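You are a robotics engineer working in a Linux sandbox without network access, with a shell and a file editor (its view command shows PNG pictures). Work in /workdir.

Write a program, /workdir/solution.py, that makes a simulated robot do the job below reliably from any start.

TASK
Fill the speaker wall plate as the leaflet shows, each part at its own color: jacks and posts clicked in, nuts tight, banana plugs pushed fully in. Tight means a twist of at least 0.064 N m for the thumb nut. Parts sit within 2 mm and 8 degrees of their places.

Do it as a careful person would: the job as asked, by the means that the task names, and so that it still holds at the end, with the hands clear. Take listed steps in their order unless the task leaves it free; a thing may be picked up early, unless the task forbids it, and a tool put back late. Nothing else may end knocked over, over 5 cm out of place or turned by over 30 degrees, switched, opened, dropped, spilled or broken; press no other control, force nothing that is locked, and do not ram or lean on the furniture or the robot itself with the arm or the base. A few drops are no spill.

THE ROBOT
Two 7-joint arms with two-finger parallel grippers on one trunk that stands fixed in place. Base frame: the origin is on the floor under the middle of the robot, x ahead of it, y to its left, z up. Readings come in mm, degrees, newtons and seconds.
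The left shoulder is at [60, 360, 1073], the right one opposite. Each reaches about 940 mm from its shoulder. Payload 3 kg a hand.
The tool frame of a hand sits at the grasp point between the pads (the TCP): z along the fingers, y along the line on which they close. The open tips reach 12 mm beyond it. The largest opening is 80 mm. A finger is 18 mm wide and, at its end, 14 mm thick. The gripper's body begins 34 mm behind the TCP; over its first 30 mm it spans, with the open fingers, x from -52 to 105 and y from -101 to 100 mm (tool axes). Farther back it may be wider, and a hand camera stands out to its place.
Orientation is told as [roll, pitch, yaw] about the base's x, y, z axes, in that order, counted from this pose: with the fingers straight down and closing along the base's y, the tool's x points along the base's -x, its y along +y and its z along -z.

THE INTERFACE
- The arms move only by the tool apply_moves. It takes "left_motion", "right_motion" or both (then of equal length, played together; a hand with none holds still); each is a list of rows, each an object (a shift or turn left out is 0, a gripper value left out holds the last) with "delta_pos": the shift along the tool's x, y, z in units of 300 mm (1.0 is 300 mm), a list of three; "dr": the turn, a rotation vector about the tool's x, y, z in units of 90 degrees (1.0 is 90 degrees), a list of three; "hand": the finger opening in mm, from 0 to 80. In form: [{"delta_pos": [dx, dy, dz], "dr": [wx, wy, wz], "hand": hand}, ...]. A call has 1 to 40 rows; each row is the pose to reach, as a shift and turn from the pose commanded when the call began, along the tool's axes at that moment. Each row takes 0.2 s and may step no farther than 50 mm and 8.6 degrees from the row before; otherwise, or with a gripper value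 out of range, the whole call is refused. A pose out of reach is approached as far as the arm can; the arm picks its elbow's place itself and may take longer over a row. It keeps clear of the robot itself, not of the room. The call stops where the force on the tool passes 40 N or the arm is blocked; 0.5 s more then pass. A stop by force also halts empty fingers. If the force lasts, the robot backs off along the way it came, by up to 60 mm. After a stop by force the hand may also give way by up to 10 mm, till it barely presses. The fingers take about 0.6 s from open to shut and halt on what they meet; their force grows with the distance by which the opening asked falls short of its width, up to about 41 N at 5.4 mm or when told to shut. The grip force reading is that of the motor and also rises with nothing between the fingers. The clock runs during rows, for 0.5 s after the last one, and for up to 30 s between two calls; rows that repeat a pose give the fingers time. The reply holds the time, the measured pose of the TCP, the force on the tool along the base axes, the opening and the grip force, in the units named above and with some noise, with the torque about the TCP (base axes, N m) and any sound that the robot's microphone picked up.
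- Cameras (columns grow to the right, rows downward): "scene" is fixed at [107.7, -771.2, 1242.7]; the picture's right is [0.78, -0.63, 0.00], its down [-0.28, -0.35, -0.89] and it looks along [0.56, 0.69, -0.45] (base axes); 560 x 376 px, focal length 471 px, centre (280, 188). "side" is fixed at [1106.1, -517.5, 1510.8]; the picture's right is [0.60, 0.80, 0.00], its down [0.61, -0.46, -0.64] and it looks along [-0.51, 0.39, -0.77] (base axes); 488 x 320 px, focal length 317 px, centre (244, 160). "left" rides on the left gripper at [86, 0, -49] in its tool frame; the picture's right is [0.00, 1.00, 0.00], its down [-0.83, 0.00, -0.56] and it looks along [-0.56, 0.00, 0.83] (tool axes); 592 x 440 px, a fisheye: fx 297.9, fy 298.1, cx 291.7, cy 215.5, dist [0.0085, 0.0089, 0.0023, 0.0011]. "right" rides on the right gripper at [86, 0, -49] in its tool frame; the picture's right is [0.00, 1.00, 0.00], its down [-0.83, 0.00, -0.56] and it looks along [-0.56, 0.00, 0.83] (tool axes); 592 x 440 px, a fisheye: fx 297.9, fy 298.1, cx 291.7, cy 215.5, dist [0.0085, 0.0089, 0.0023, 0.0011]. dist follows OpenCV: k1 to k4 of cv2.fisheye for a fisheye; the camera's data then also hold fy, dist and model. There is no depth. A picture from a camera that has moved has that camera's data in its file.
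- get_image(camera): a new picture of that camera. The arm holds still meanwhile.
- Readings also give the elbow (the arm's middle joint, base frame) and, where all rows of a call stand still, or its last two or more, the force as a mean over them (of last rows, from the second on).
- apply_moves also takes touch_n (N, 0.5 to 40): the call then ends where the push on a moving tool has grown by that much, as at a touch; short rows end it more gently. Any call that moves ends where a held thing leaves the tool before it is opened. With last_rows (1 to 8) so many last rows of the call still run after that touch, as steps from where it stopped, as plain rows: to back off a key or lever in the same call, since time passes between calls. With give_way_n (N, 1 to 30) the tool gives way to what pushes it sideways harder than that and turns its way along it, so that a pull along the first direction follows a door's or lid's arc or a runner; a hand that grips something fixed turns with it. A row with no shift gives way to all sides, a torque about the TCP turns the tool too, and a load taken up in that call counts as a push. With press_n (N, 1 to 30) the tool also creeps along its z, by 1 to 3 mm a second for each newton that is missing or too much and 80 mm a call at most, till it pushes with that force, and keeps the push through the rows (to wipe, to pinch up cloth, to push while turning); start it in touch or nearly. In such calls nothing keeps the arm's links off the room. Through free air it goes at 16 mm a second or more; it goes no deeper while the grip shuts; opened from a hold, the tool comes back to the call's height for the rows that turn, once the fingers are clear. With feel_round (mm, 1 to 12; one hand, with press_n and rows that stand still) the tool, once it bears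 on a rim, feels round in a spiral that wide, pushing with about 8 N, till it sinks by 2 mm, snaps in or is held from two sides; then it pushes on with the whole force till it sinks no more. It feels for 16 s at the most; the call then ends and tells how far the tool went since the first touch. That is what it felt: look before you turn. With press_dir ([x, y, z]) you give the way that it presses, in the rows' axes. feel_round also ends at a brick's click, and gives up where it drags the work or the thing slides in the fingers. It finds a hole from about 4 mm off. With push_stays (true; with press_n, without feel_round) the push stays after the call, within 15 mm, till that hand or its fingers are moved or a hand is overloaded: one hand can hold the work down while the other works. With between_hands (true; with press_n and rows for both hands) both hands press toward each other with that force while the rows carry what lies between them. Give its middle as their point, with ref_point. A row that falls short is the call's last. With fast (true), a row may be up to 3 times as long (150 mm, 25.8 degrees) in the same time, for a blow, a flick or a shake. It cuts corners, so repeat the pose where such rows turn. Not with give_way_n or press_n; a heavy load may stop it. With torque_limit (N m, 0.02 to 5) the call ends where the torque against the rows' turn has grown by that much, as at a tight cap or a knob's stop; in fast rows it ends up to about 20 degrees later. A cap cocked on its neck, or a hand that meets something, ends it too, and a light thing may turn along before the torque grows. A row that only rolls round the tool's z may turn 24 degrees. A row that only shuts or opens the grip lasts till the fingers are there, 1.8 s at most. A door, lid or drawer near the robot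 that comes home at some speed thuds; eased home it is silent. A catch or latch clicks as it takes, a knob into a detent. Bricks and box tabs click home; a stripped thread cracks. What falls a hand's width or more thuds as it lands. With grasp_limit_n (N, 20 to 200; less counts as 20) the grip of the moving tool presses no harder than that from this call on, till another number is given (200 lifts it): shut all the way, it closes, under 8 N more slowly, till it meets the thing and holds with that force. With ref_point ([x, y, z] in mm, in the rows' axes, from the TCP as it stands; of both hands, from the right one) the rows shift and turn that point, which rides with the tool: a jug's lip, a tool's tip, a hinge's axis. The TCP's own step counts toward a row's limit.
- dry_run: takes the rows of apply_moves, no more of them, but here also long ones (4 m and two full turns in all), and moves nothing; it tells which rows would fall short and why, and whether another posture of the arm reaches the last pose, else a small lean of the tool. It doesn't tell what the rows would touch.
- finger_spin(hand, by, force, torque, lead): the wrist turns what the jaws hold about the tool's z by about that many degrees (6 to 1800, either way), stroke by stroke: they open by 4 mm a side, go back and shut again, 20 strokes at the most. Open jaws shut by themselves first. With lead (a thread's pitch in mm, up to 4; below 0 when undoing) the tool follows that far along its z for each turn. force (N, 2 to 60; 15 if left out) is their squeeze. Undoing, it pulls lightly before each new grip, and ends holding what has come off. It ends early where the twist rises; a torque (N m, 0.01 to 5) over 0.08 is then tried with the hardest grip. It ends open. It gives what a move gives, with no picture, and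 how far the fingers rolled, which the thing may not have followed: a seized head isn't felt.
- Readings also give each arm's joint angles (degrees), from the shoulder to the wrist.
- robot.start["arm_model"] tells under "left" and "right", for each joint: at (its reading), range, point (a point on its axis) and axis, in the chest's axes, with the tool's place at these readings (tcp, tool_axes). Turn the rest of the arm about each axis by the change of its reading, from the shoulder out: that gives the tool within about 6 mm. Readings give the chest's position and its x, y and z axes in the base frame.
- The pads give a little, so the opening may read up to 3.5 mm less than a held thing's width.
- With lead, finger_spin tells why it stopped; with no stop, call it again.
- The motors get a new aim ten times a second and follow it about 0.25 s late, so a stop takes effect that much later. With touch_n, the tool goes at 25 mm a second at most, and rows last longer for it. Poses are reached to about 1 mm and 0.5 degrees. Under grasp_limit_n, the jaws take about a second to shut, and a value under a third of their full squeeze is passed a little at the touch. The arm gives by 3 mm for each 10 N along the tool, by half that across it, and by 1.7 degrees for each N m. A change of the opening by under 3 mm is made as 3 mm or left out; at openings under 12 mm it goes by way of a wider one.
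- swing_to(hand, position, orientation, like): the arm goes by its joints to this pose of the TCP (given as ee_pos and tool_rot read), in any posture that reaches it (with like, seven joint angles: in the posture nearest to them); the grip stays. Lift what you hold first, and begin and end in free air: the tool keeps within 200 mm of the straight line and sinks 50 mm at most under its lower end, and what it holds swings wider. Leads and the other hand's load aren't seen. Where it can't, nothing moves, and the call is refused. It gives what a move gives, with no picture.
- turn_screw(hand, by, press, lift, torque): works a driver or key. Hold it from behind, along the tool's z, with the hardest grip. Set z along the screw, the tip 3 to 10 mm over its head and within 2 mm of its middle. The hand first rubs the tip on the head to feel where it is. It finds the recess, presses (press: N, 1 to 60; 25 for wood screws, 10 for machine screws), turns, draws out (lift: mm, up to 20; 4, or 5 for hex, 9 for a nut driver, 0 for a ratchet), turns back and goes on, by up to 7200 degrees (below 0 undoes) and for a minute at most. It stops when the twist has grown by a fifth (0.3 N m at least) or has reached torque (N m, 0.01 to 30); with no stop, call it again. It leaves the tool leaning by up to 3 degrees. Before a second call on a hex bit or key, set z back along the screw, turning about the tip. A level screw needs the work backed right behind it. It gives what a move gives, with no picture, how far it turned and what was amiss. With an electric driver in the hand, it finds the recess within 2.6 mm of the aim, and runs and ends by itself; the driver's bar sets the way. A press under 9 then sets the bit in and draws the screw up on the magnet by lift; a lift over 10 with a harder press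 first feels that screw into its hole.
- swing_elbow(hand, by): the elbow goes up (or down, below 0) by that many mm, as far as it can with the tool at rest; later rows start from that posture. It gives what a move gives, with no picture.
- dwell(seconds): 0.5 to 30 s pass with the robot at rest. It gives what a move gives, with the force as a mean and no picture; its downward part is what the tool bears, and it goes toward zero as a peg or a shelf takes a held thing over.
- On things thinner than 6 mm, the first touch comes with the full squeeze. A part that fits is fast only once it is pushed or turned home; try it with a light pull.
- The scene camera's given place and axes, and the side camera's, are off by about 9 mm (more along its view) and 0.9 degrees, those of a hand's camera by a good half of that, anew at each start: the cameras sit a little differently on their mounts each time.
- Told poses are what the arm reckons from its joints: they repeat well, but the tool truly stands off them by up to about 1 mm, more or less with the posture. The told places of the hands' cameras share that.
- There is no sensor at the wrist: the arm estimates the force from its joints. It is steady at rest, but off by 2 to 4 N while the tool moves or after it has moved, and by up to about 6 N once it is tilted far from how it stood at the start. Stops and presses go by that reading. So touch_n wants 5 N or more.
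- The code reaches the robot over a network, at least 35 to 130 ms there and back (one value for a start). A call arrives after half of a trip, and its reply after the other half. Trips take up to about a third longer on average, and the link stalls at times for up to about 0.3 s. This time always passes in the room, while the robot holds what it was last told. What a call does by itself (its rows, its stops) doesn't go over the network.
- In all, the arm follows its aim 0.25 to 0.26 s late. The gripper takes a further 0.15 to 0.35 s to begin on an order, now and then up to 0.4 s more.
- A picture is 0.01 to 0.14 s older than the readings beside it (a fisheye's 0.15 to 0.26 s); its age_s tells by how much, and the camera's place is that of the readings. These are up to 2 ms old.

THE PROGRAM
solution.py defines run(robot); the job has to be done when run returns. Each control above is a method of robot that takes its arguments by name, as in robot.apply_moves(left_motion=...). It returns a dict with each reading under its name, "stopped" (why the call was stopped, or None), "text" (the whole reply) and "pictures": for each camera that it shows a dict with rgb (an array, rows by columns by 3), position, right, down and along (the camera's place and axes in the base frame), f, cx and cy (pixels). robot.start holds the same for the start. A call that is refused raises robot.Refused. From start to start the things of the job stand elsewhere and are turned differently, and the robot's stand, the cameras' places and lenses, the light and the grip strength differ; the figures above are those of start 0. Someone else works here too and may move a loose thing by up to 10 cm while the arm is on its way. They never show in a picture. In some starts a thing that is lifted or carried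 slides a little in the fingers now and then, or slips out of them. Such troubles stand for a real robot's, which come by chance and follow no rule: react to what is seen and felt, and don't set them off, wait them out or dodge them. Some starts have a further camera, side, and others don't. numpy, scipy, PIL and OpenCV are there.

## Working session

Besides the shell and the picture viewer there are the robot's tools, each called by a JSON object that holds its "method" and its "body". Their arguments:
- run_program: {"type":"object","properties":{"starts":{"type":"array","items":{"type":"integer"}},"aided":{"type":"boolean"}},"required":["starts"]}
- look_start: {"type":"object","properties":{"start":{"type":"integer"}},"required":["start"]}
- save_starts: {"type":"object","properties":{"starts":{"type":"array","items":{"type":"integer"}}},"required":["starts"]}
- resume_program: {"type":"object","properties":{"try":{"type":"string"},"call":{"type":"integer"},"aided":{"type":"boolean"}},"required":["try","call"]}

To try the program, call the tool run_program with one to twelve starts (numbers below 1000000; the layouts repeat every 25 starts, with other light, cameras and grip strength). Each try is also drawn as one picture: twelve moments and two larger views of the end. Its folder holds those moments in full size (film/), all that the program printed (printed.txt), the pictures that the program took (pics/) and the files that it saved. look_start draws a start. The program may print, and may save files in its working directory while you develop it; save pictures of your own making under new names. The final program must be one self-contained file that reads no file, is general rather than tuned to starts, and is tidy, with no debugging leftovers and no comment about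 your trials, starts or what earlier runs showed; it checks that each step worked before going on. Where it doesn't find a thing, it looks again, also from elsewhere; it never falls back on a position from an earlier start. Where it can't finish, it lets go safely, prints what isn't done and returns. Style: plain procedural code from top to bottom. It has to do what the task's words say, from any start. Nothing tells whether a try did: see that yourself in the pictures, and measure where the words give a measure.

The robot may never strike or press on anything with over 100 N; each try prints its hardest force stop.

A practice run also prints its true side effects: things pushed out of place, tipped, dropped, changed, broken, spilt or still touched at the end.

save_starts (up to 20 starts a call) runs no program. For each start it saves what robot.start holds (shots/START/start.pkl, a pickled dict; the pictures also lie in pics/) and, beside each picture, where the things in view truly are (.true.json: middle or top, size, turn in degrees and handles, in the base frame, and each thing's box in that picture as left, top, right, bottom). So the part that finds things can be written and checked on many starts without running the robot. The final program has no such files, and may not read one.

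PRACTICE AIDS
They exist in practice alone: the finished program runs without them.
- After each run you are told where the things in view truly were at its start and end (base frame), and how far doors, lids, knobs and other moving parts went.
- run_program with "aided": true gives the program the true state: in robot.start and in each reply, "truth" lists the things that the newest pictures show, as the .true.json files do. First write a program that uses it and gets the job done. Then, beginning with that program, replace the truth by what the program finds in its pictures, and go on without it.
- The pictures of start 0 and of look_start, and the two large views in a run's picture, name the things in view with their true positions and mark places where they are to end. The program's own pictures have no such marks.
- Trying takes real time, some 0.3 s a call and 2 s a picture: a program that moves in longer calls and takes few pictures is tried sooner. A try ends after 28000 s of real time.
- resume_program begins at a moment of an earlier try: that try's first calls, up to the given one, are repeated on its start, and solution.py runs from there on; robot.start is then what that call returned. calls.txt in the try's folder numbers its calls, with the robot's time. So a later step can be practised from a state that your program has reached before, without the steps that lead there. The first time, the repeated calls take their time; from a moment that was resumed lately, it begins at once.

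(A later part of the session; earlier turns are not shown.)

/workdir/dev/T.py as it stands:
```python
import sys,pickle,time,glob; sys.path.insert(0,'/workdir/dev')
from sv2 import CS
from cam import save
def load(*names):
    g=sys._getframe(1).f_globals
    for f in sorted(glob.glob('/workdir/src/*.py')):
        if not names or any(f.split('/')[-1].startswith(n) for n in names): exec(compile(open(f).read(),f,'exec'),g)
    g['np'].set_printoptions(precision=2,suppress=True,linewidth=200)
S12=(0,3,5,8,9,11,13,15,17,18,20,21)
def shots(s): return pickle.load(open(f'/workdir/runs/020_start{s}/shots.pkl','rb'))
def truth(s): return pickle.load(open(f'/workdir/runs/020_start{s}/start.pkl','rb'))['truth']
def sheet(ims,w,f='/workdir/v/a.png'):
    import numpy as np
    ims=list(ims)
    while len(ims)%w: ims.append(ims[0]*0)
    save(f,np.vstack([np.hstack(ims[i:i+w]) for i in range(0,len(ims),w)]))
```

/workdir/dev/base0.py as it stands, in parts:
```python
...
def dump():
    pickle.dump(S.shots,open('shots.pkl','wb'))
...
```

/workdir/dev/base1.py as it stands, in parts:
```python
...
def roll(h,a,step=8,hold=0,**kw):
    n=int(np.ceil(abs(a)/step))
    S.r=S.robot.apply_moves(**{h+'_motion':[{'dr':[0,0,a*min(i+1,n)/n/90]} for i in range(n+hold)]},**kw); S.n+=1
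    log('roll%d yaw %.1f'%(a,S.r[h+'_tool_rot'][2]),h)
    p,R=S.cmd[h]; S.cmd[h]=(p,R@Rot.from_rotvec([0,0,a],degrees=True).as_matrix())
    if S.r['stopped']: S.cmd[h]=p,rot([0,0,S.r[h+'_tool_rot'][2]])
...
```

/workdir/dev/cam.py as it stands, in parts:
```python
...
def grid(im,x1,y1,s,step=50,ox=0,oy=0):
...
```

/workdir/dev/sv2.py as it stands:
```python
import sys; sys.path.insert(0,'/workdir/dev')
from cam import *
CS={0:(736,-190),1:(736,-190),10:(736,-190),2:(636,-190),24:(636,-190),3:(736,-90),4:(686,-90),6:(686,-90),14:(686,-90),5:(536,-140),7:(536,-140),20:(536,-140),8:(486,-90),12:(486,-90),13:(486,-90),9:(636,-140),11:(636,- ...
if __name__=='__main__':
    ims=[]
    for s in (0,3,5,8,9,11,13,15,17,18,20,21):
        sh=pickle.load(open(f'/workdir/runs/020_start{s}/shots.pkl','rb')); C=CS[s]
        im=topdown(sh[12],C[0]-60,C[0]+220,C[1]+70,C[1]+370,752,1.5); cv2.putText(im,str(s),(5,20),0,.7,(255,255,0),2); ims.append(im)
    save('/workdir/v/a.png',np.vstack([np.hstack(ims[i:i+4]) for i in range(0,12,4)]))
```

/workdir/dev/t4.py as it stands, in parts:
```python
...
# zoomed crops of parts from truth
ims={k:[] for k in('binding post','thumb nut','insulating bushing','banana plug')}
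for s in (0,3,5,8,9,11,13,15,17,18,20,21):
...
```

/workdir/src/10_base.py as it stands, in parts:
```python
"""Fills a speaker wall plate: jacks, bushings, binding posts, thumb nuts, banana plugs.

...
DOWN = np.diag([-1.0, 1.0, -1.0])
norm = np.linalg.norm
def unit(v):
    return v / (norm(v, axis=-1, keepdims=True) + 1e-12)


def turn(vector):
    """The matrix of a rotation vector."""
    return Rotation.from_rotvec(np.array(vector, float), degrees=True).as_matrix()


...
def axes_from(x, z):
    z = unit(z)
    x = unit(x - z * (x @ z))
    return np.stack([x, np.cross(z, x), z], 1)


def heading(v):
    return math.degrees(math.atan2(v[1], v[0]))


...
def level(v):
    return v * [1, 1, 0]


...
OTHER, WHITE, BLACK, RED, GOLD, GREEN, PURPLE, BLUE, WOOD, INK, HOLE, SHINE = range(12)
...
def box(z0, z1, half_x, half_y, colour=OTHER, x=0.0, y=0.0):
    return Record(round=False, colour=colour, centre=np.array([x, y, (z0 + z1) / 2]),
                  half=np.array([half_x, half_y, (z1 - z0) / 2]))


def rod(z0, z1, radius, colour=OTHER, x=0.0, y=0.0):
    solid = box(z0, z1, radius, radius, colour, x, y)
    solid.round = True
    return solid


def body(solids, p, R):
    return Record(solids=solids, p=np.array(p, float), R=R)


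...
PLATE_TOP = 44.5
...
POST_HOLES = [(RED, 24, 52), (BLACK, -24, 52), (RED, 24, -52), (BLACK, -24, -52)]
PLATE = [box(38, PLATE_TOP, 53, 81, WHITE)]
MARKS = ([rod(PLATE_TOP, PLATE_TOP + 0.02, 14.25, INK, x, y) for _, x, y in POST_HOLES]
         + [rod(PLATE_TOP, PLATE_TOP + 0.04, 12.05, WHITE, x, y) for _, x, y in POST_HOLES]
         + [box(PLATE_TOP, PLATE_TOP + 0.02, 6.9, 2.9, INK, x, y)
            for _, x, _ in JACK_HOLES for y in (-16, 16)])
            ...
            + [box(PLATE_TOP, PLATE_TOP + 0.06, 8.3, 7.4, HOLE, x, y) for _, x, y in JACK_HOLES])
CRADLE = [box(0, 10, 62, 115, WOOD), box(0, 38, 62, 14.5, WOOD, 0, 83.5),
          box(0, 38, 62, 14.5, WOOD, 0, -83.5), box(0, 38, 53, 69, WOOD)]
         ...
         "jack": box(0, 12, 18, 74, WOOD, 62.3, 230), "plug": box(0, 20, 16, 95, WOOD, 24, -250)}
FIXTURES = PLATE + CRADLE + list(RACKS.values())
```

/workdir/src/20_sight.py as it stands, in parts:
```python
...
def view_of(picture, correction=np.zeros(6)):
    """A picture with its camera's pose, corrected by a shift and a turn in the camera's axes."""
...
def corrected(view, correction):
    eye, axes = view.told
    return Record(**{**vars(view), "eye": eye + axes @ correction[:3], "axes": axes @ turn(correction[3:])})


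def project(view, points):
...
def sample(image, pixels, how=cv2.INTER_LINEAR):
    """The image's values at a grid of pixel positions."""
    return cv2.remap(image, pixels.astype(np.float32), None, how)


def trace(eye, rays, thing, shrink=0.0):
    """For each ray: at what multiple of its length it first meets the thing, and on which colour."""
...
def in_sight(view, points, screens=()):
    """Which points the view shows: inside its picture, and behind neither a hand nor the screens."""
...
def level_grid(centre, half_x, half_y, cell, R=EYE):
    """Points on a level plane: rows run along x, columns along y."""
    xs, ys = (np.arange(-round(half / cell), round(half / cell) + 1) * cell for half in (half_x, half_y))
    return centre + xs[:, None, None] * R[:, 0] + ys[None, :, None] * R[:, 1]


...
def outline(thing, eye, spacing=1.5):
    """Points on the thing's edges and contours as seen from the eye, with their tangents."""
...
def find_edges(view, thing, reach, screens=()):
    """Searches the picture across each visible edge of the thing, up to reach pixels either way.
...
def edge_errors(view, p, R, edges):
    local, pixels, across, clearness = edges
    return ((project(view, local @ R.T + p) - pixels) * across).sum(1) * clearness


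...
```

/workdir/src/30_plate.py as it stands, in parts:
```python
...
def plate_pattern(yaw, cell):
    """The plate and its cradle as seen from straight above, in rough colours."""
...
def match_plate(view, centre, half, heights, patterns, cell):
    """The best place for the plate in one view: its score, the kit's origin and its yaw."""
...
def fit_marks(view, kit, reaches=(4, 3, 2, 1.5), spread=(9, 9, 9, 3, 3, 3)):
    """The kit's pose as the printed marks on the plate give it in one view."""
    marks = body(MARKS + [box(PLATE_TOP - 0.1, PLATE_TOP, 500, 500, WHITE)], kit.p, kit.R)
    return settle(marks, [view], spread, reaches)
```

```bash
cd /workdir; cat >> src/30_plate.py <<'E'


def calibrate(sightings):
    """The kit's pose and each hand camera's correction that best explain all sightings of the marks.

    A sighting is a hand, its view and the marks' pose in that view.
    """
    hands = sorted({hand for hand, _, _ in sightings})
    edges = [find_edges(view, marks, 1.5) for _, view, marks in sightings]
    first = sightings[0][2]
    mount = np.array([3, 3, 3, 0.4, 0.4, 0.4])
    wobble = np.array([0.4, 0.4, 0.4, 0.06, 0.06, 0.06])

    def unpack(x):
        corrections = dict(zip(hands, x[4:4 + 6 * len(hands)].reshape(-1, 6) * mount))
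        return (first.p + x[:3], turn((heading(first.R[:, 0]) + x[3]) * Z), corrections,
                x[4 + 6 * len(hands):].reshape(-1, 6) * wobble)

    def errors(x):
        p, R, corrections, wobbles = unpack(x)
        return np.concatenate([x[4:]] + [
            1.5 * edge_errors(corrected(view, corrections[hand] + off), p, R, found)
            for (hand, view, _), found, off in zip(sightings, edges, wobbles)])

    x = least_squares(errors, np.zeros(4 + 6 * len(hands) + 6 * len(sightings)), loss="soft_l1", f_scale=2).x
    p, R, corrections, _ = unpack(x)
    return body(FIXTURES, p, R), corrections
E
cat > dev/t6.py <<'E'
from T import *
load()
pats={y:plate_pattern(y,1.5) for y in range(-6,7,3)}
out={}
for s in S12:
    sh=shots(s); t=time.time(); si=[]; o=[]
    for i in (0,1,2,3,6,7,8,9):
        v=view_of(sh[i]); v.tints=np.zeros((12,440,592),np.float32); v.tints[WHITE]=v.rgb.min(2)/160
        sc,c,y=match_plate(v,np.array([*CS[s],0.]),30,range(725,756,5),pats,1.5)
        m=fit_marks(v,body([],c,turn(y*Z))); o.append('%.2f/%.2f'%(sc,m.match))
        if m.match>.5: si.append((sh[i]['cam'],v,m))
    t1=time.time(); k,co=calibrate(si); out[s]=(k.p,k.R,co)
    print(s,' '.join(o),k.p-[*CS[s],740],'%.2f'%heading(k.R[:,0]),'%.1f %.1f'%(t1-t,time.time()-t1))
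    for h in co:
        k1,c1=calibrate([q for q in si if q[0]==h]); print('    ',h[0],co[h],k1.p-[*CS[s],740],c1[h]-co[h])
pickle.dump(out,open('cal.pkl','wb'))
E
cd dev; python3 t6.py
```

```text
0 0.81/0.94 0.80/0.98 0.81/0.98 0.81/1.00 0.80/0.82 0.78/0.81 0.78/0.76 0.77/0.99 [-0.9  -0.07  2.54] -0.12 0.9 0.5
     l [ -1.79   0.41 -10.98  -0.63   0.21  -0.19] [ 0.87 -2.48 -7.45] [-1.25 -3.73  9.5   0.02 -0.2   0.33]
     r [ 1.28  3.08  3.01  0.35 -0.51 -0.44] [-0.75  0.23  3.57] [ 0.36  0.5  -0.9   0.   -0.07  0.13]
3 0.84/0.94 0.86/0.98 0.81/0.99 0.81/1.00 0.82/0.94 0.84/0.94 0.82/0.94 0.81/0.99 [ 0.63 -0.42 -2.37] -0.11 0.9 0.7
     l [-2.31  1.77 -8.35 -0.21 -0.48  0.18] [ 2.51 -1.22 -9.62] [-0.85 -2.3   7.1   0.    0.05 -0.07]
     r [ 0.6  -0.53  0.82  0.64 -0.05  0.01] [ 0.53 -0.57 -0.8 ] [-0.07  0.6  -1.43 -0.   -0.02  0.04]
5 0.76/0.94 0.77/0.98 0.78/0.97 0.73/1.00 0.77/0.95 0.75/0.98 0.77/0.98 0.72/1.00 [ 0.65  0.44 -0.14] -0.06 0.9 0.8
     l [ 3.97 -1.72 -2.62 -0.38  0.38  0.24] [0.86 0.81 0.74] [ 0.39  0.19 -0.85 -0.   -0.04  0.08]
     r [ -4.93  -0.07 -13.68   0.13  -0.03   0.24] [ 0.46  0.1  -1.32] [-0.32 -0.54  1.02  0.01  0.03 -0.06]
8 0.77/0.94 0.74/0.98 0.76/0.98 0.70/1.00 0.82/0.95 0.75/0.98 0.76/0.98 0.73/1.00 [-0.3  -0.13  0.54] -0.18 0.9 0.9
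     l [ 0.81 -4.52 -4.01  0.41  0.24  0.44] [-0.36 -1.13  0.66] [-0.55  0.59  0.11 -0.    0.02 -0.01]
     r [-5.09 -2.95  6.88 -0.73 -0.28 -0.32] [-0.21  0.56  1.42] [ 0.53  0.4  -0.78 -0.   -0.03  0.05]
9 0.82/0.94 0.83/0.98 0.82/0.98 0.81/1.00 0.80/0.95 0.81/0.97 0.78/0.98 0.79/1.00 [-0.02 -0.04 -0.  ] -0.04 0.8 0.6
     l [-4.09  3.62  2.63 -0.02 -0.31 -0.07] [-0.2  -0.42  1.57] [-0.14  0.9  -1.32  0.   -0.04  0.06]
     r [ -2.56  -2.02 -10.5    0.1    0.14   0.13] [ 0.01  0.16 -0.  ] [ 0.12  0.01  0.01 -0.    0.01 -0.02]
11 0.80/0.94 0.83/0.98 0.81/0.98 0.81/1.00 0.80/0.93 0.80/0.93 0.80/0.93 0.79/0.99 [-0.62  0.02  2.03] -0.13 0.9 0.5
     l [ 1.27  0.34 -4.39 -0.15 -0.33  0.68] [ 1.58  0.07 -1.81] [-1.02 -0.65  4.22 -0.02  0.26 -0.42]
     r [ 0.29  2.83  2.71 -0.11  0.14 -0.25] [-1.09 -0.08  0.58] [ 0.01 -0.79  1.21  0.01 -0.05  0.11]
13 0.80/0.94 0.77/0.98 0.76/0.98 0.67/1.00 0.81/0.94 0.74/0.98 0.73/0.97 0.72/1.00 [-0.82  0.32  0.58] -0.04 0.9 0.5
     l [-0.14 -1.08  4.17 -0.08 -0.23 -0.09] [-0.89 -0.2   2.37] [-0.17  0.99 -1.5  -0.   -0.04  0.08]
     r [-1.6  -2.91 -2.91  0.3  -0.49  0.25] [-0.8   0.67 -0.11] [ 0.17 -0.24  0.63  0.    0.02 -0.06]
15 0.79/0.94 0.81/0.98 0.80/0.98 0.78/1.00 0.82/0.94 0.82/0.96 0.80/0.97 0.81/0.97 [0.12 0.23 3.76] -0.24 0.9 0.6
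     l [-2.49  6.05  0.85  0.37  0.13  0.5 ] [-0.04  0.15  2.15] [-0.37 -0.75  1.39  0.01  0.06 -0.11]
     r [ 1.31  1.    5.97  0.14  0.57 -0.13] [0.24 0.27 5.12] [ 0.15  0.62 -1.18 -0.   -0.05  0.1 ]
17 0.80/0.93 0.80/0.98 0.79/0.96 0.79/1.00 0.80/0.94 0.82/0.98 0.77/0.98 0.83/1.00 [ 0.29 -0.13  1.45] -0.39 0.9 0.5
     l [ 2.08 -7.03  0.84  0.2   0.31  0.21] [ 0.05 -0.98  3.09] [-0.3   1.1  -1.31  0.01 -0.07  0.15]
     r [ 1.6   2.38  4.27 -0.49 -0.46 -0.39] [0.47 0.43 1.46] [ 0.31  0.1   0.04 -0.    0.03 -0.09]
18 0.79/0.95 0.71/0.98 0.78/0.98 0.73/1.00 0.79/0.94 0.76/0.98 0.70/0.98 0.73/1.00 [-0.34 -0.74 -0.01] 0.20 0.9 0.7
     l [ 0.09 -0.44 -2.66 -0.43 -0.74  0.25] [ 0.1  -1.23  0.62] [-0.05  0.65 -0.38 -0.01  0.07 -0.14]
     r [ 4.54  7.08  2.96  0.21 -0.08 -0.03] [-0.67 -0.42 -0.28] [ 0.34 -0.29  0.16  0.   -0.06  0.13]
20 0.79/0.94 0.78/0.98 0.78/0.98 0.73/1.00 0.77/0.93 0.76/0.98 0.77/0.98 0.74/1.00 [-0.12  0.71  0.74] -0.29 0.8 0.5
     l [ 0.29  4.25 -1.02  0.08 -0.07  0.01] [-0.04  1.54  1.96] [ 0.43 -0.03 -1.28 -0.   -0.01  0.  ]
     r [-0.76 -0.05 -9.22 -0.13  0.1  -0.1 ] [-0.18  0.02 -0.68] [-0.5  -0.56  1.28  0.    0.02 -0.04]
21 0.82/0.94 0.84/0.98 0.81/0.98 0.83/1.00 0.79/0.94 0.80/0.98 0.77/0.98 0.77/1.00 [0.12 0.46 2.47] 0.04 0.9 0.5
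     l [ 5.77 -1.09  4.13  0.22 -0.4   0.7 ] [-0.57  0.59  5.83] [-1.11  1.08 -3.15 -0.02  0.25 -0.51]
     r [-4.08  4.41  4.26 -0.12  0.12 -0.3 ] [0.47 0.19 1.46] [ 0.01 -0.17  0.99  0.   -0.09  0.27]
```

```bash
cd /workdir; python3 - <<'E'
s=open('src/30_plate.py').read()
s=s.replace("def calibrate(sightings):","def calibrate(sightings, table_height=None):")
s=s.replace("mount = np.array([3, 3, 3,","mount = np.array([4, 4, 7,")
s=s.replace("""        return (first.p + x[:3], turn(""","""        p = first.p + x[:3] if table_height is None else level(first.p + x[:3]) + table_height * Z
        return (p, turn(""")
open('src/30_plate.py','w').write(s)
s=open('src/10_base.py').read()
s+='''

def jack_shape(colour):
    solids = [box(-17.5, 0, 8.2, 7.3, colour), box(0, 8.3, 10, 9, colour)]
    if colour == BLUE:
        return solids + [box(8.3, 8.35, 5.8, 4, HOLE)]
    return solids + [rod(8.3, 16.6, 4.5, colour) if colour == GREEN else rod(8.3, 20, 4.2, GOLD)]


def post_shape(colour):
    return [rod(-22, 0, 3.2, GOLD), rod(0, 9.5, 8.5, colour), rod(9.5, 23, 4.1, GOLD), rod(23, 23.05, 2.2, HOLE)]


def bushing_shape(colour):
    return [rod(-6.2, 0, 6.4, colour), rod(0, 7.8, 10.5, colour), rod(7.8, 7.85, 3.5, HOLE)]


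def nut_shape(colour):
    return [rod(0, 16, 8.6, colour), rod(16, 17.2, 8.2, SHINE), rod(17.2, 17.25, 3.3, HOLE)]


def plug_shape(colour):
    return [rod(-19, 0, 2, GOLD), rod(0, 5, 5, GOLD), rod(5, 32, 6.2, colour)]
'''
open('src/10_base.py','w').write(s)
E
cat > src/15_hand.py <<'E'


# ------------------------------------------------------------------ the hand's shape

TIP = 12.3  # how far the finger tips reach beyond the tool point


def hand_shape(opening):
    solids = [box(-115, -35, 26, 101), box(-84, -44, 13, 17, x=-40), box(-85, -44, 18, 14, x=95),
              box(-125, -80, 35, 14, x=60), rod(-260, -105, 48), rod(-290, -150, 62, x=-30)]
    for side in (1, -1):
        solids += [box(-6.5, TIP, 9, 7, y=side * (opening / 2 + 7)),
                   box(-20, -6.5, 10, 9, y=side * (opening / 2 + 11)),
                   box(-35, -20, 10.5, 11, y=side * (opening / 2 + 15))]
    return solids
E
sed -i 's/k,co=calibrate(si)/k,co=calibrate(si,740)/; /for h in co:/,/k1,c1/d' dev/t6.py; cd dev; python3 t6.py | cut -c80-; cat > t7.py <<'E'
from T import *
load()
cal=pickle.load(open('cal.pkl','rb'))
ims=[]
for s in (0,9,18):
  sh=shots(s)
  for i in (0,6):
    h=sh[i]['cam']; v=view_of(sh[i],cal[s][2][h]); L=sh[i]['last']
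    hb=body(hand_shape(L[h+'_opening']),L[h+'_ee_pos'],Rotation.from_euler('xyz',L[h+'_tool_rot'],degrees=True).as_matrix()@DOWN)
    im=v.rgb.copy()
    for b in (hb,body(FIXTURES+MARKS,cal[s][0],cal[s][1])):
        P,_=outline(b,v.eye,.5); P=P@b.R.T+b.p; P=P[in_sight(v,P,[b,hb])]
        for q in project(v,P): im[int(q[1]+.5),int(q[0]+.5)]=(255,0,255)
    ims.append(im[::-1,::-1])
sheet(ims,3)
E
python3 t7.py
```

```text
99 [-0.76 -0.12  0.  ] -0.16 0.9 0.5
99 [ 0.44 -0.36  0.  ] -0.13 1.0 0.7
00 [0.65 0.44 0.  ] -0.06 0.9 0.8
00 [-0.31 -0.11  0.  ] -0.17 0.9 0.7
00 [-0.03 -0.05  0.  ] -0.02 0.8 0.5
.99 [-0.5  -0.07  0.  ] -0.15 0.9 0.6
.00 [-0.83  0.33  0.  ] -0.04 0.9 0.5
.97 [0.27 0.34 0.  ] -0.22 0.9 0.7
.00 [ 0.31 -0.06  0.  ] -0.41 0.9 0.6
.00 [-0.33 -0.73  0.  ] 0.19 0.9 0.8
.00 [-0.13  0.72  0.  ] -0.29 0.9 0.6
.00 [0.16 0.51 0.  ] 0.04 0.9 0.6
```

View /workdir/v/a.png

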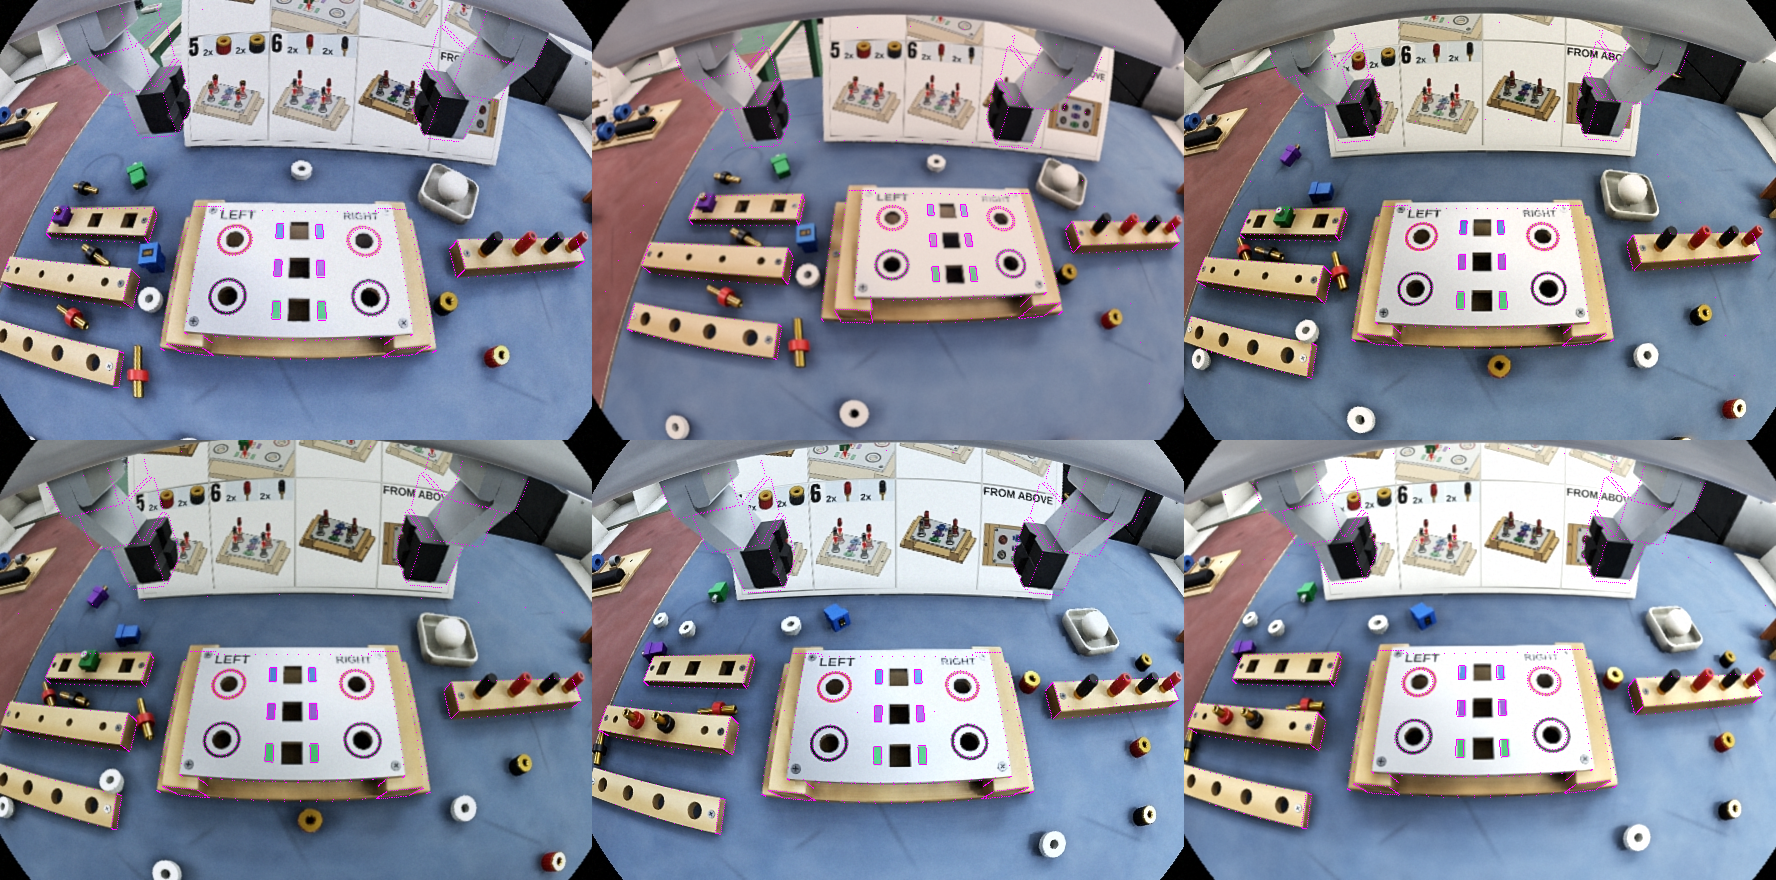

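```bash
cd /workdir/dev; cat > fs.py <<'E'
from T import *
load()
cal=pickle.load(open('/workdir/dev/cal.pkl','rb'))
def views(s,idx=range(13)):
    sh=shots(s); V=[]
    for i in idx:
        h=sh[i]['cam']; v=view_of(sh[i],cal[s][2][h]); L=sh[i]['last']; v.hand=h
        v.screens=[body(hand_shape(L[h+'_opening']),L[h+'_ee_pos'],Rotation.from_euler('xyz',L[h+'_tool_rot'],degrees=True).as_matrix()@DOWN)]
        v.pic=sh[i]; V.append(v)
    return V
def plain(view,thing,reach,screens=()):
    local,tang=outline(thing,view.eye); P,T=local@thing.R.T+thing.p,tang@thing.R.T
    seen=in_sight(view,P,[thing,*screens]); uv=project(view,P); a=unit(project(view,P+.1*T)-uv); n=np.stack([a[:,1],-a[:,0]],1)
    steps=np.arange(-reach-2,reach+2.01,.25); lines=uv[:,None]+steps[:,None]*n[:,None]
    sl=norm(4*ndimage.gaussian_filter1d(sample(view.smooth,lines,cv2.INTER_CUBIC),2,1,1),axis=2)
    pk=(sl>=np.roll(sl,1,1))&(sl>np.roll(sl,-1,1)); pk[:,:4]=pk[:,-4:]=0
    m=np.minimum(sl/25,1.5)*pk*np.exp(-.5*(steps/reach)**2); b=np.clip(m.argmax(1),1,len(steps)-2); r=np.arange(len(b))
    l,t,rr=(sl[r,b+i] for i in(-1,0,1)); off=steps[b]+.125*np.clip((l-rr)/(l-2*t+rr-1e-9),-1,1)
    return uv+off[:,None]*n,n,np.minimum(m[r,b],1)*seen
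def fitshape(f,x,V,reaches=(4,3,2,1.5),screens=(),prior=.1):
    x=np.array(x,float); x0=x.copy()
    for reach in reaches:
        th=f(x); ob=[]
        for v in V:
            u,n,w=plain(v,th,reach,screens); loc,_=outline(th,v.eye)
            J=[]
            for k in range(len(x)):
                t2=f(x+1e-6*np.eye(len(x))[k]); l2,_=outline(t2,v.eye)
                J.append(((project(v,l2@t2.R.T+t2.p)-project(v,loc@th.R.T+th.p))*n).sum(1)/1e-6 if len(l2)==len(loc) else 0*w)
            ob.append((np.array(J).T*w[:,None],((project(v,loc@th.R.T+th.p)-u)*n).sum(1)*w))
        J=np.vstack([o[0] for o in ob]); e=np.concatenate([o[1] for o in ob])
        x=x+least_squares(lambda d:np.r_[J@d+e,prior*(x+d-x0)],0*x,loss='cauchy',f_scale=reach/4).x
    return x
def crop(v,th,size=240,screens=()):
    P,_=outline(th,v.eye,1.); P=P@th.R.T+th.p; uv=project(v,P); c=(uv.min(0)+uv.max(0))/2; s=min(6,size/(np.ptp(uv,axis=0).max()+14))
    im=cv2.warpAffine((255*(v.rgb/255.)**.75).astype(np.uint8),np.array([[s,0,size/2-s*c[0]],[0,s,size/2-s*c[1]]]),(size,size),flags=cv2.INTER_CUBIC)
    for q in uv[in_sight(v,P,[th,*screens])]:
        q=np.round((q-c)*s+size/2).astype(int); im[q[1]:q[1]+2,q[0]:q[0]+2]=(0,255,255)
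    return im[::-1,::-1].copy()
E
cat > t8.py <<'E'
from fs import *
def bb(x0,x1,y0,y1,z0,z1): return box(z0,z1,(x1-x0)/2,(y1-y0)/2,OTHER,(x0+x1)/2,(y0+y1)/2)
ims=[]
for s in (5,8,13,17,20):
    V=views(s); p,R=cal[s][:2]
    def f(x): return body([bb(x[0],x[1],-x[2],x[2],x[3],44.5),bb(x[4],x[5],-x[6],x[6],0,x[7]),bb(x[8],x[9],x[10],x[11],x[7],x[12]),bb(x[8],x[9],-x[11],-x[10],x[7],x[12])],p,R)
    x=fitshape(f,[-53.1,56.1,81.1,40.1,-62.1,65.1,115.1,10.1,-62.1,65.1,69.1,98.1,39.1],V); print(s,x)
    if s in(8,17): ims+=[crop(V[i],f(x),440) for i in(1,2,7,8)]
    o=[]
    for k,r in RACKS.items():
        x=fitshape(lambda x:body([box(0,x[0],x[1],x[2],OTHER,x[3],x[4])],p,R),np.r_[2*r.half[2],r.half[:2],r.centre[:2]]+.01,V); o.append(str(x))
    print('   ',*o)
sheet(ims,4)
E
python3 t8.py
```

```text
5 [-53.07  60.96  81.54  42.88 -61.49  69.94 115.16  10.04 -61.64  69.95  68.81  97.74  37.5 ]
    [  8.82  16.03  95.01 -85.8  250.02] [ 19.44  16.19  95.3  -10.88 250.01] [ 11.09  18.09  75.26  64.08 230.3 ] [  19.01   16.02   95.57   24.4  -250.62]
8 [-53.06  61.08  81.31  44.1  -61.95  69.63 114.51  10.83 -61.71  69.95  68.93  97.71  37.31]
    [  9.28  15.86  95.02 -86.43 249.63] [ 19.48  16.07  95.25 -11.29 249.83] [ 11.38  17.97  74.95  63.73 229.83] [  19.3    16.34   95.11   24.09 -250.04]
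13 [-53.09  61.28  81.55  44.35 -61.65  61.05 114.52  11.4  -61.64  69.97  68.63  97.56  37.87]
    [  9.44  16.21  95.02 -86.21 249.52] [ 18.89  16.4   95.18 -10.85 250.13] [ 10.88  18.4   75.    64.24 229.97] [  18.92   15.84   95.11   24.36 -250.03]
17 [-52.85  61.26  81.69  43.13 -60.28  67.34 115.19   9.74 -61.76  69.91  68.88  98.03  37.58]
    [  8.39  16.27  94.83 -86.02 250.06] [ 18.9   16.29  95.08 -10.9  250.06] [ 10.52  16.55  75.16  62.8  230.32] [  18.47   15.95   95.8    24.26 -250.71]
20 [-53.05  60.98  81.83  43.3  -60.12  70.15 115.4   10.05 -61.81  70.1   69.25  97.8   37.4 ]
    [  8.6   15.95  95.28 -86.15 250.39] [ 19.22  16.36  95.62 -11.38 250.33] [ 10.97  18.    75.65  63.93 230.55] [  19.15   15.67   95.18   24.56 -250.28]
```

View /workdir/v/a.png

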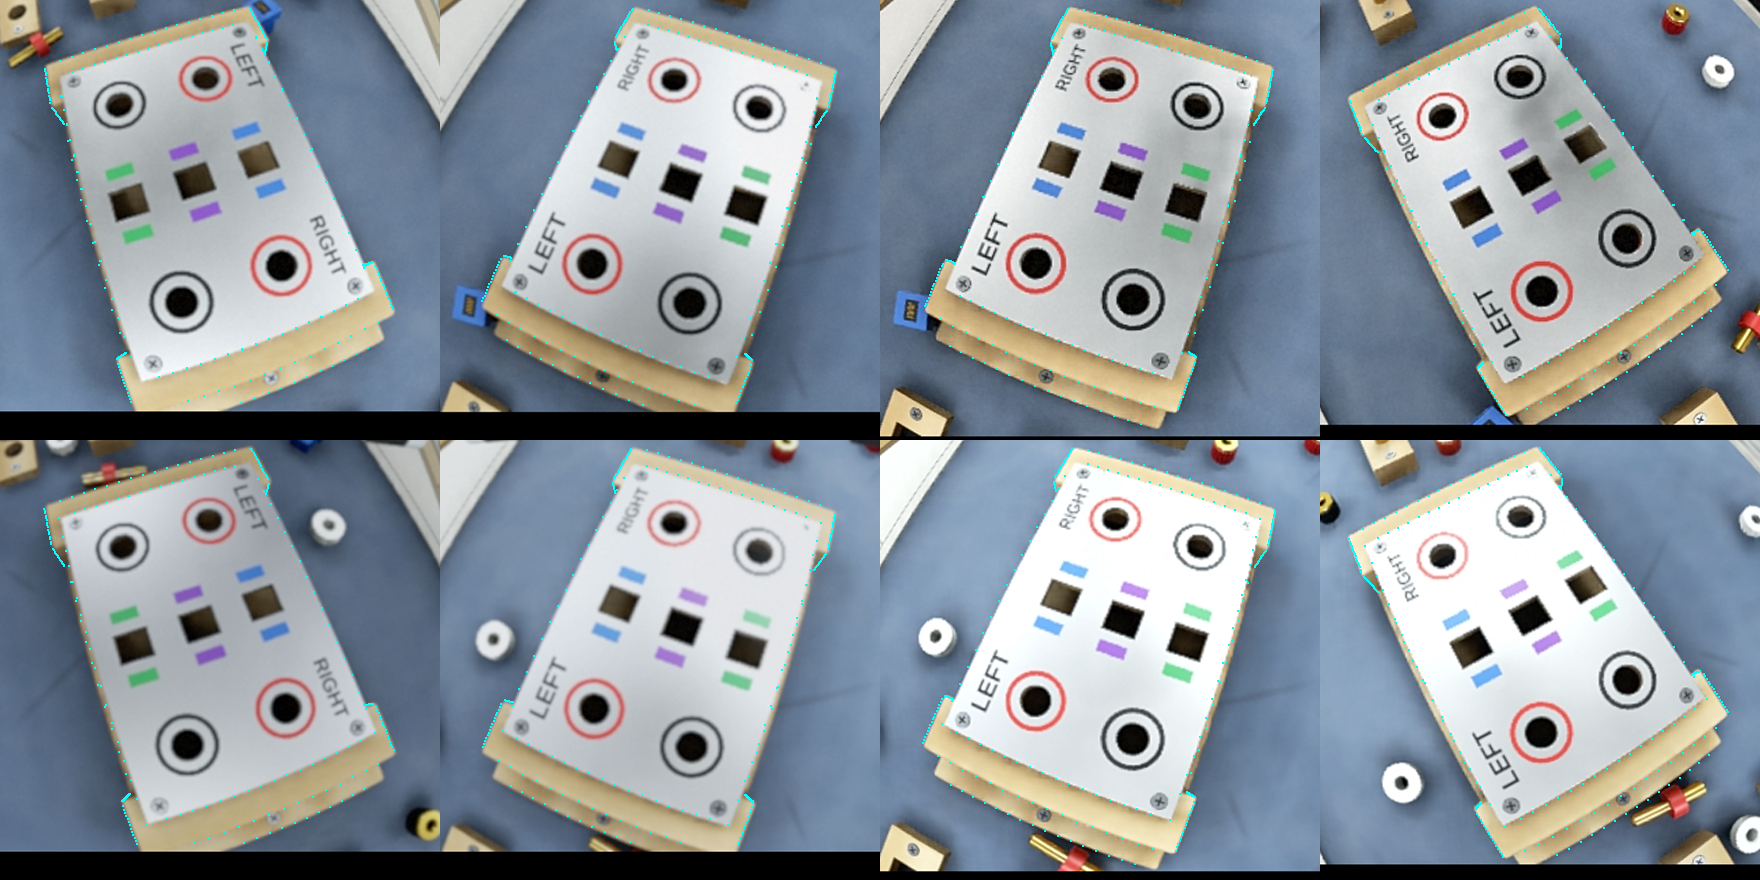

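```bash
cd /workdir; python3 - <<'E'
s=open('src/10_base.py').read()
s=s.replace("PLATE = [box(38, PLATE_TOP, 53, 81, WHITE)]","PLATE = [box(38, PLATE_TOP, 57, 81.5, WHITE, 4)]")
a=s.index("CRADLE = "); b=s.index("FIXTURES =")
s=s[:a]+'''CRADLE = [box(0, 10, 66, 115, WOOD, 4), box(10, 38, 66, 14.5, WOOD, 4, 83.5), box(10, 38, 66, 14.5, WOOD, 4, -83.5)]
RACKS = {"bushing": box(0, 9, 16, 95, WOOD, -86, 250), "post": box(0, 19.3, 16, 95, WOOD, -11, 250),
         "jack": box(0, 11, 18, 75, WOOD, 64, 230), "plug": box(0, 19.3, 16, 95, WOOD, 24, -250)}
'''+s[b:]
open('src/10_base.py','w').write(s)
E
cd dev; cat > t9.py <<'E'
from fs import *
import matplotlib; matplotlib.use('Agg'); import matplotlib.pyplot as plt
def truth_things(s,V):
    out=[]
    for t in truth(s):
        c=np.array(t['centre']); n=t['name']; ax=Z
        if t['tilt']>45: ax=np.array([math.cos(math.radians(t['yaw'])),math.sin(math.radians(t['yaw'])),0])
        out.append((n,c,ax))
    return out
D={k:[] for k in range(13)}
yy,xx=np.mgrid[:440,:592]
def rays_of(v):
    x=(xx-v.centre[0])/v.focal[0]; y=(yy-v.centre[1])/v.focal[1]; td=np.hypot(x,y)+1e-9; t=td.copy()
    for _ in range(5): t=td/np.polyval([*v.dist[::-1],1],t*t)
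    return np.stack([np.sin(t)*x/td,np.sin(t)*y/td,np.cos(t)],-1)@v.axes.T
rng=np.random.default_rng(0)
for s in S12:
    V=views(s); kit=body(FIXTURES,*cal[s][:2]); cast={}
    for h in('left','right'):
        c=[]
        for v in V:
            g=level_grid(kit.p+PLATE_TOP*Z,50,78,4); m=in_sight(v,g)
            if v.hand==h and m.mean()>.9:
                w=np.median(sample(v.rgb,project(v,g))[m],0)
                if w.max()<248: c.append(w/w.mean())
        cast[h]=np.mean(c,0)
    TT=truth_things(s,V)
    for v in V:
        im=cv2.GaussianBlur(v.rgb.astype(np.float32),(0,0),.7)/cast[v.hand]; R=rays_of(v)
        g=level_grid(kit.p+[0,0,0],200,340,6); m=in_sight(v,g,[kit]); px=sample(im,project(v,g))[m]; tab=np.median(px,0)
        def add(k,px,n=40):
            if len(px): D[k].append(np.c_[px[rng.integers(len(px),size=min(n,len(px)))],np.tile(tab,(min(n,len(px)),1))])
        add(OTHER,px,60)
        sub=R[::6,::6].reshape(-1,3); d,c=trace(v.eye,sub,body(CRADLE+list(RACKS.values())+PLATE,kit.p,kit.R)); ok=(c==WOOD); P=v.eye+sub[ok]*d[ok,None]; ok2=in_sight(v,P); add(WOOD,im[::6,::6].reshape(-1,3)[ok][ok2],60)
        for n,c,ax in TT:
            if not in_sight(v,c[None]+8*Z,[kit])[0] or norm(c-v.eye)>260: continue
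            u=project(v,c).astype(int); sl=np.s_[max(u[1]-45,0):u[1]+45,max(u[0]-45,0):u[0]+45]; r=R[sl]; sub=im[sl]
            best=None
            for sg in((1,-1) if ax[2]==0 else (1,)):
                sh,mid={'binding post':(post_shape(RED),.5),'thumb nut':(nut_shape(RED),8.6),'insulating bushing':(bushing_shape(WHITE),.8),'banana plug':(plug_shape(RED),6.5)}[n]
                th=body(sh,c-sg*ax*mid,axes_from(Z if ax[2]==0 else X,sg*ax))
                d,col=trace(v.eye,r.reshape(-1,3),th); P=v.eye+r.reshape(-1,3)*np.minimum(d,999)[:,None]; col[~in_sight(v,P,[kit])]=0; col=col.reshape(r.shape[:2])
                sc=((sub[...,0]-sub[...,2]>25)&(sub[...,1]>.55*sub[...,0]))[col==GOLD].sum()
                if best is None or sc>best[0]: best=(sc,col)
            for k in(RED,GOLD,WHITE,SHINE,HOLE):
                m=ndimage.binary_erosion(best[1]==k,iterations=2); px=sub[m]
                if k==RED and len(px) and np.median(px[:,0]/(px[:,1]+8))<1.4: k=BLACK
                add(k,px,10)
        g=level_grid(kit.p+[50,220,12],150,150,1); m=in_sight(v,g,[kit]); a=sample(im,project(v,g)).astype(np.float32); hsv=cv2.cvtColor(a/255,cv2.COLOR_RGB2HSV)
        for k,h0,h1,s0 in((GREEN,100,165,.35),(PURPLE,255,300,.35),(BLUE,200,240,.58)):
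            mm=ndimage.binary_opening(m&(hsv[...,0]>h0)&(hsv[...,0]<h1)&(hsv[...,1]>s0)&(hsv[...,2]>.15),iterations=3); L,nn=ndimage.label(mm)
            if nn:
                ar=np.bincount(L.ravel())[1:]; j=ar.argmax()
                if 250<ar[j]<1100: add(k,a[ndimage.binary_fill_holes(ndimage.binary_closing(L==j+1,iterations=4))],30)
D={k:np.vstack(d) for k,d in D.items() if d}; pickle.dump(D,open('px.pkl','wb'))
nm='OTHER WHITE BLACK RED GOLD GREEN PURPLE BLUE WOOD INK HOLE SHINE'.split()
fig,ax=plt.subplots(4,6,figsize=(20,12)); ax=ax.ravel()
for i,(k,d) in enumerate(D.items()):
    d=d[rng.integers(len(d),size=2500)]; c=d[:,:3]; hsv=cv2.cvtColor((c[None]+5).astype(np.float32),cv2.COLOR_RGB2HSV)[0]; col=np.clip(c/255,0,1)
    ax[2*i].scatter((hsv[:,0]+40)%360-40,hsv[:,1],c=col,s=4); ax[2*i].set_xlim(-40,320); ax[2*i].set_ylim(0,1); ax[2*i].set_title(nm[k]+' hue/sat'); ax[2*i].grid(); ax[2*i].set_facecolor('#cfc')
    ax[2*i+1].scatter(hsv[:,2],hsv[:,1],c=col,s=4); ax[2*i+1].set_xlim(0,280); ax[2*i+1].set_ylim(0,1); ax[2*i+1].grid(); ax[2*i+1].set_facecolor('#cfc')
plt.tight_layout(); plt.savefig('/workdir/v/a.png',dpi=90)
E
python3 t9.py
```

```text
Traceback (most recent call last):
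  File "/workdir/dev/t9.py", line 2, in <module>
    import matplotlib; matplotlib.use('Agg'); import matplotlib.pyplot as plt
    ^^^^^^^^^^^^^^^^^
ModuleNotFoundError: No module named 'matplotlib'
```

View /workdir/v/a.png

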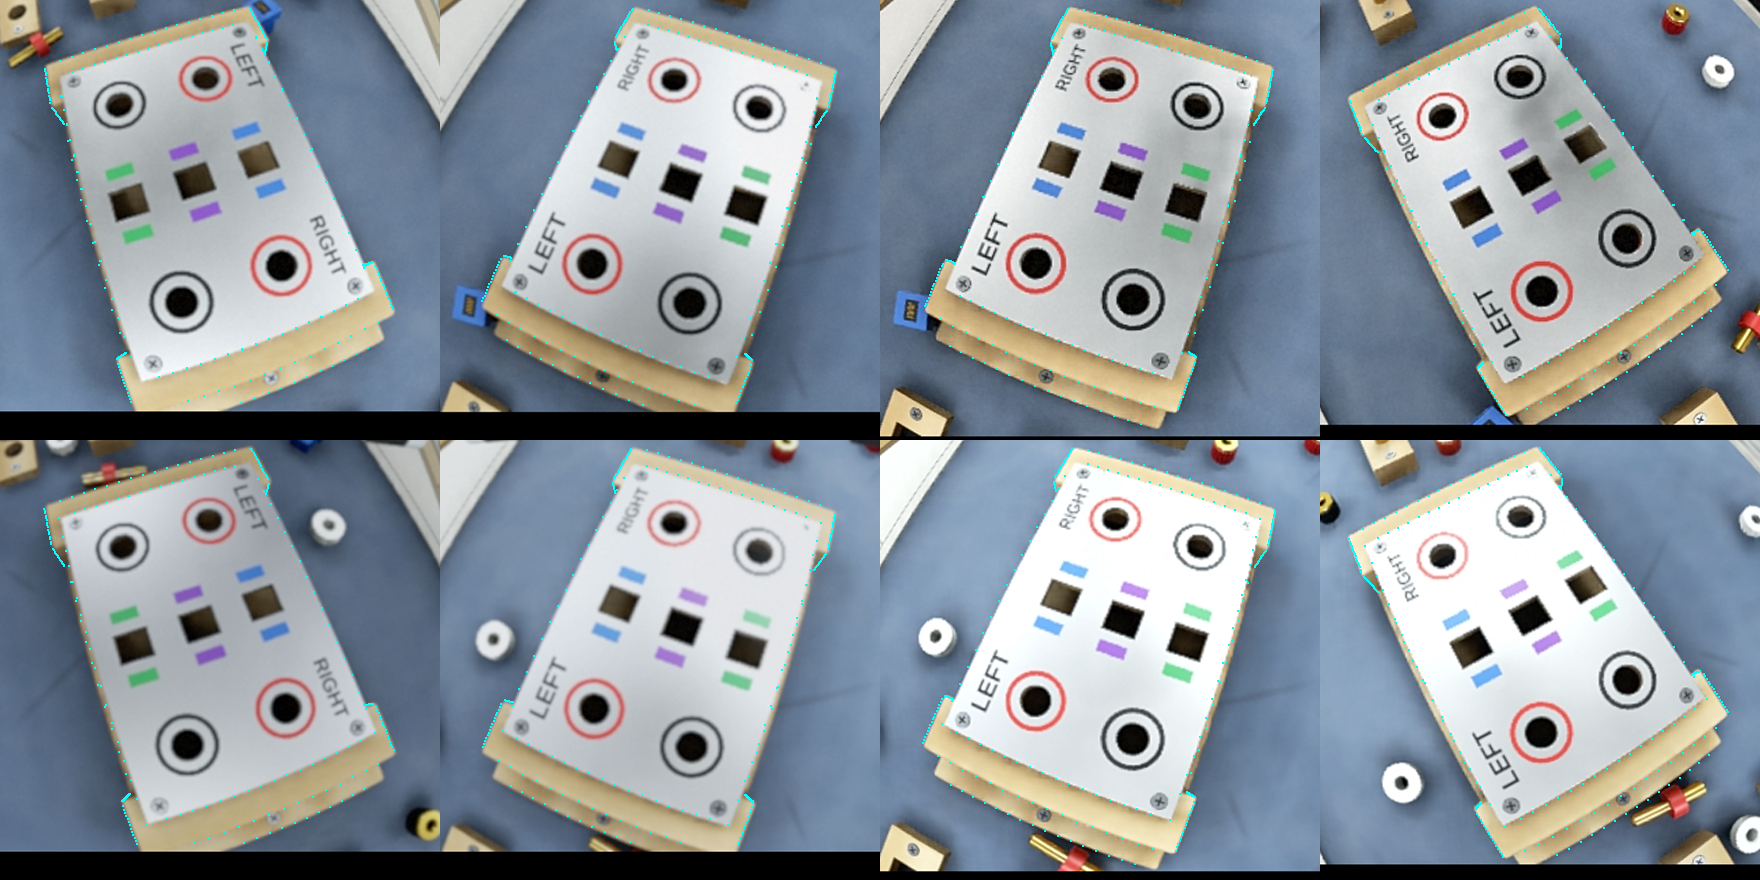

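```bash
cd /workdir/dev; sed -i '/matplotlib/d; /^fig,ax/,$d' t9.py; cat >> t9.py <<'E'
def sc(x,y,col,x0,x1,step,t):
    im=np.full((260,300,3),(190,255,190),np.uint8)
    for g in np.arange(0,x1,step): c=int((g-x0)/(x1-x0)*299); im[:,c]=150; cv2.putText(im,'%d'%g,(c+1,256),0,.35,(0,0,0))
    for g in np.arange(0,1.01,.2): im[int(245-g*230)]=150
    for a,b,c in zip(x,y,col): cv2.circle(im,(int((a-x0)/(x1-x0)*299),int(245-b*230)),1,tuple(map(float,c)),-1)
    cv2.putText(im,t,(150,12),0,.45,(0,0,0)); im[:,-2:]=0; im[-1]=0; return im
ims=[]
for k,d in D.items():
    d=d[rng.integers(len(d),size=2500)]; c=d[:,:3]; hsv=cv2.cvtColor((c[None]+5).astype(np.float32),cv2.COLOR_RGB2HSV)[0]
    ims+=[sc((hsv[:,0]+40)%360-40,hsv[:,1],c,-40,320,40,nm[k]+' hue/sat'),sc(hsv[:,2],hsv[:,1],c,0,280,40,'val/sat')]
sheet(ims,6)
E
python3 t9.py
```

```text
(no output)
```

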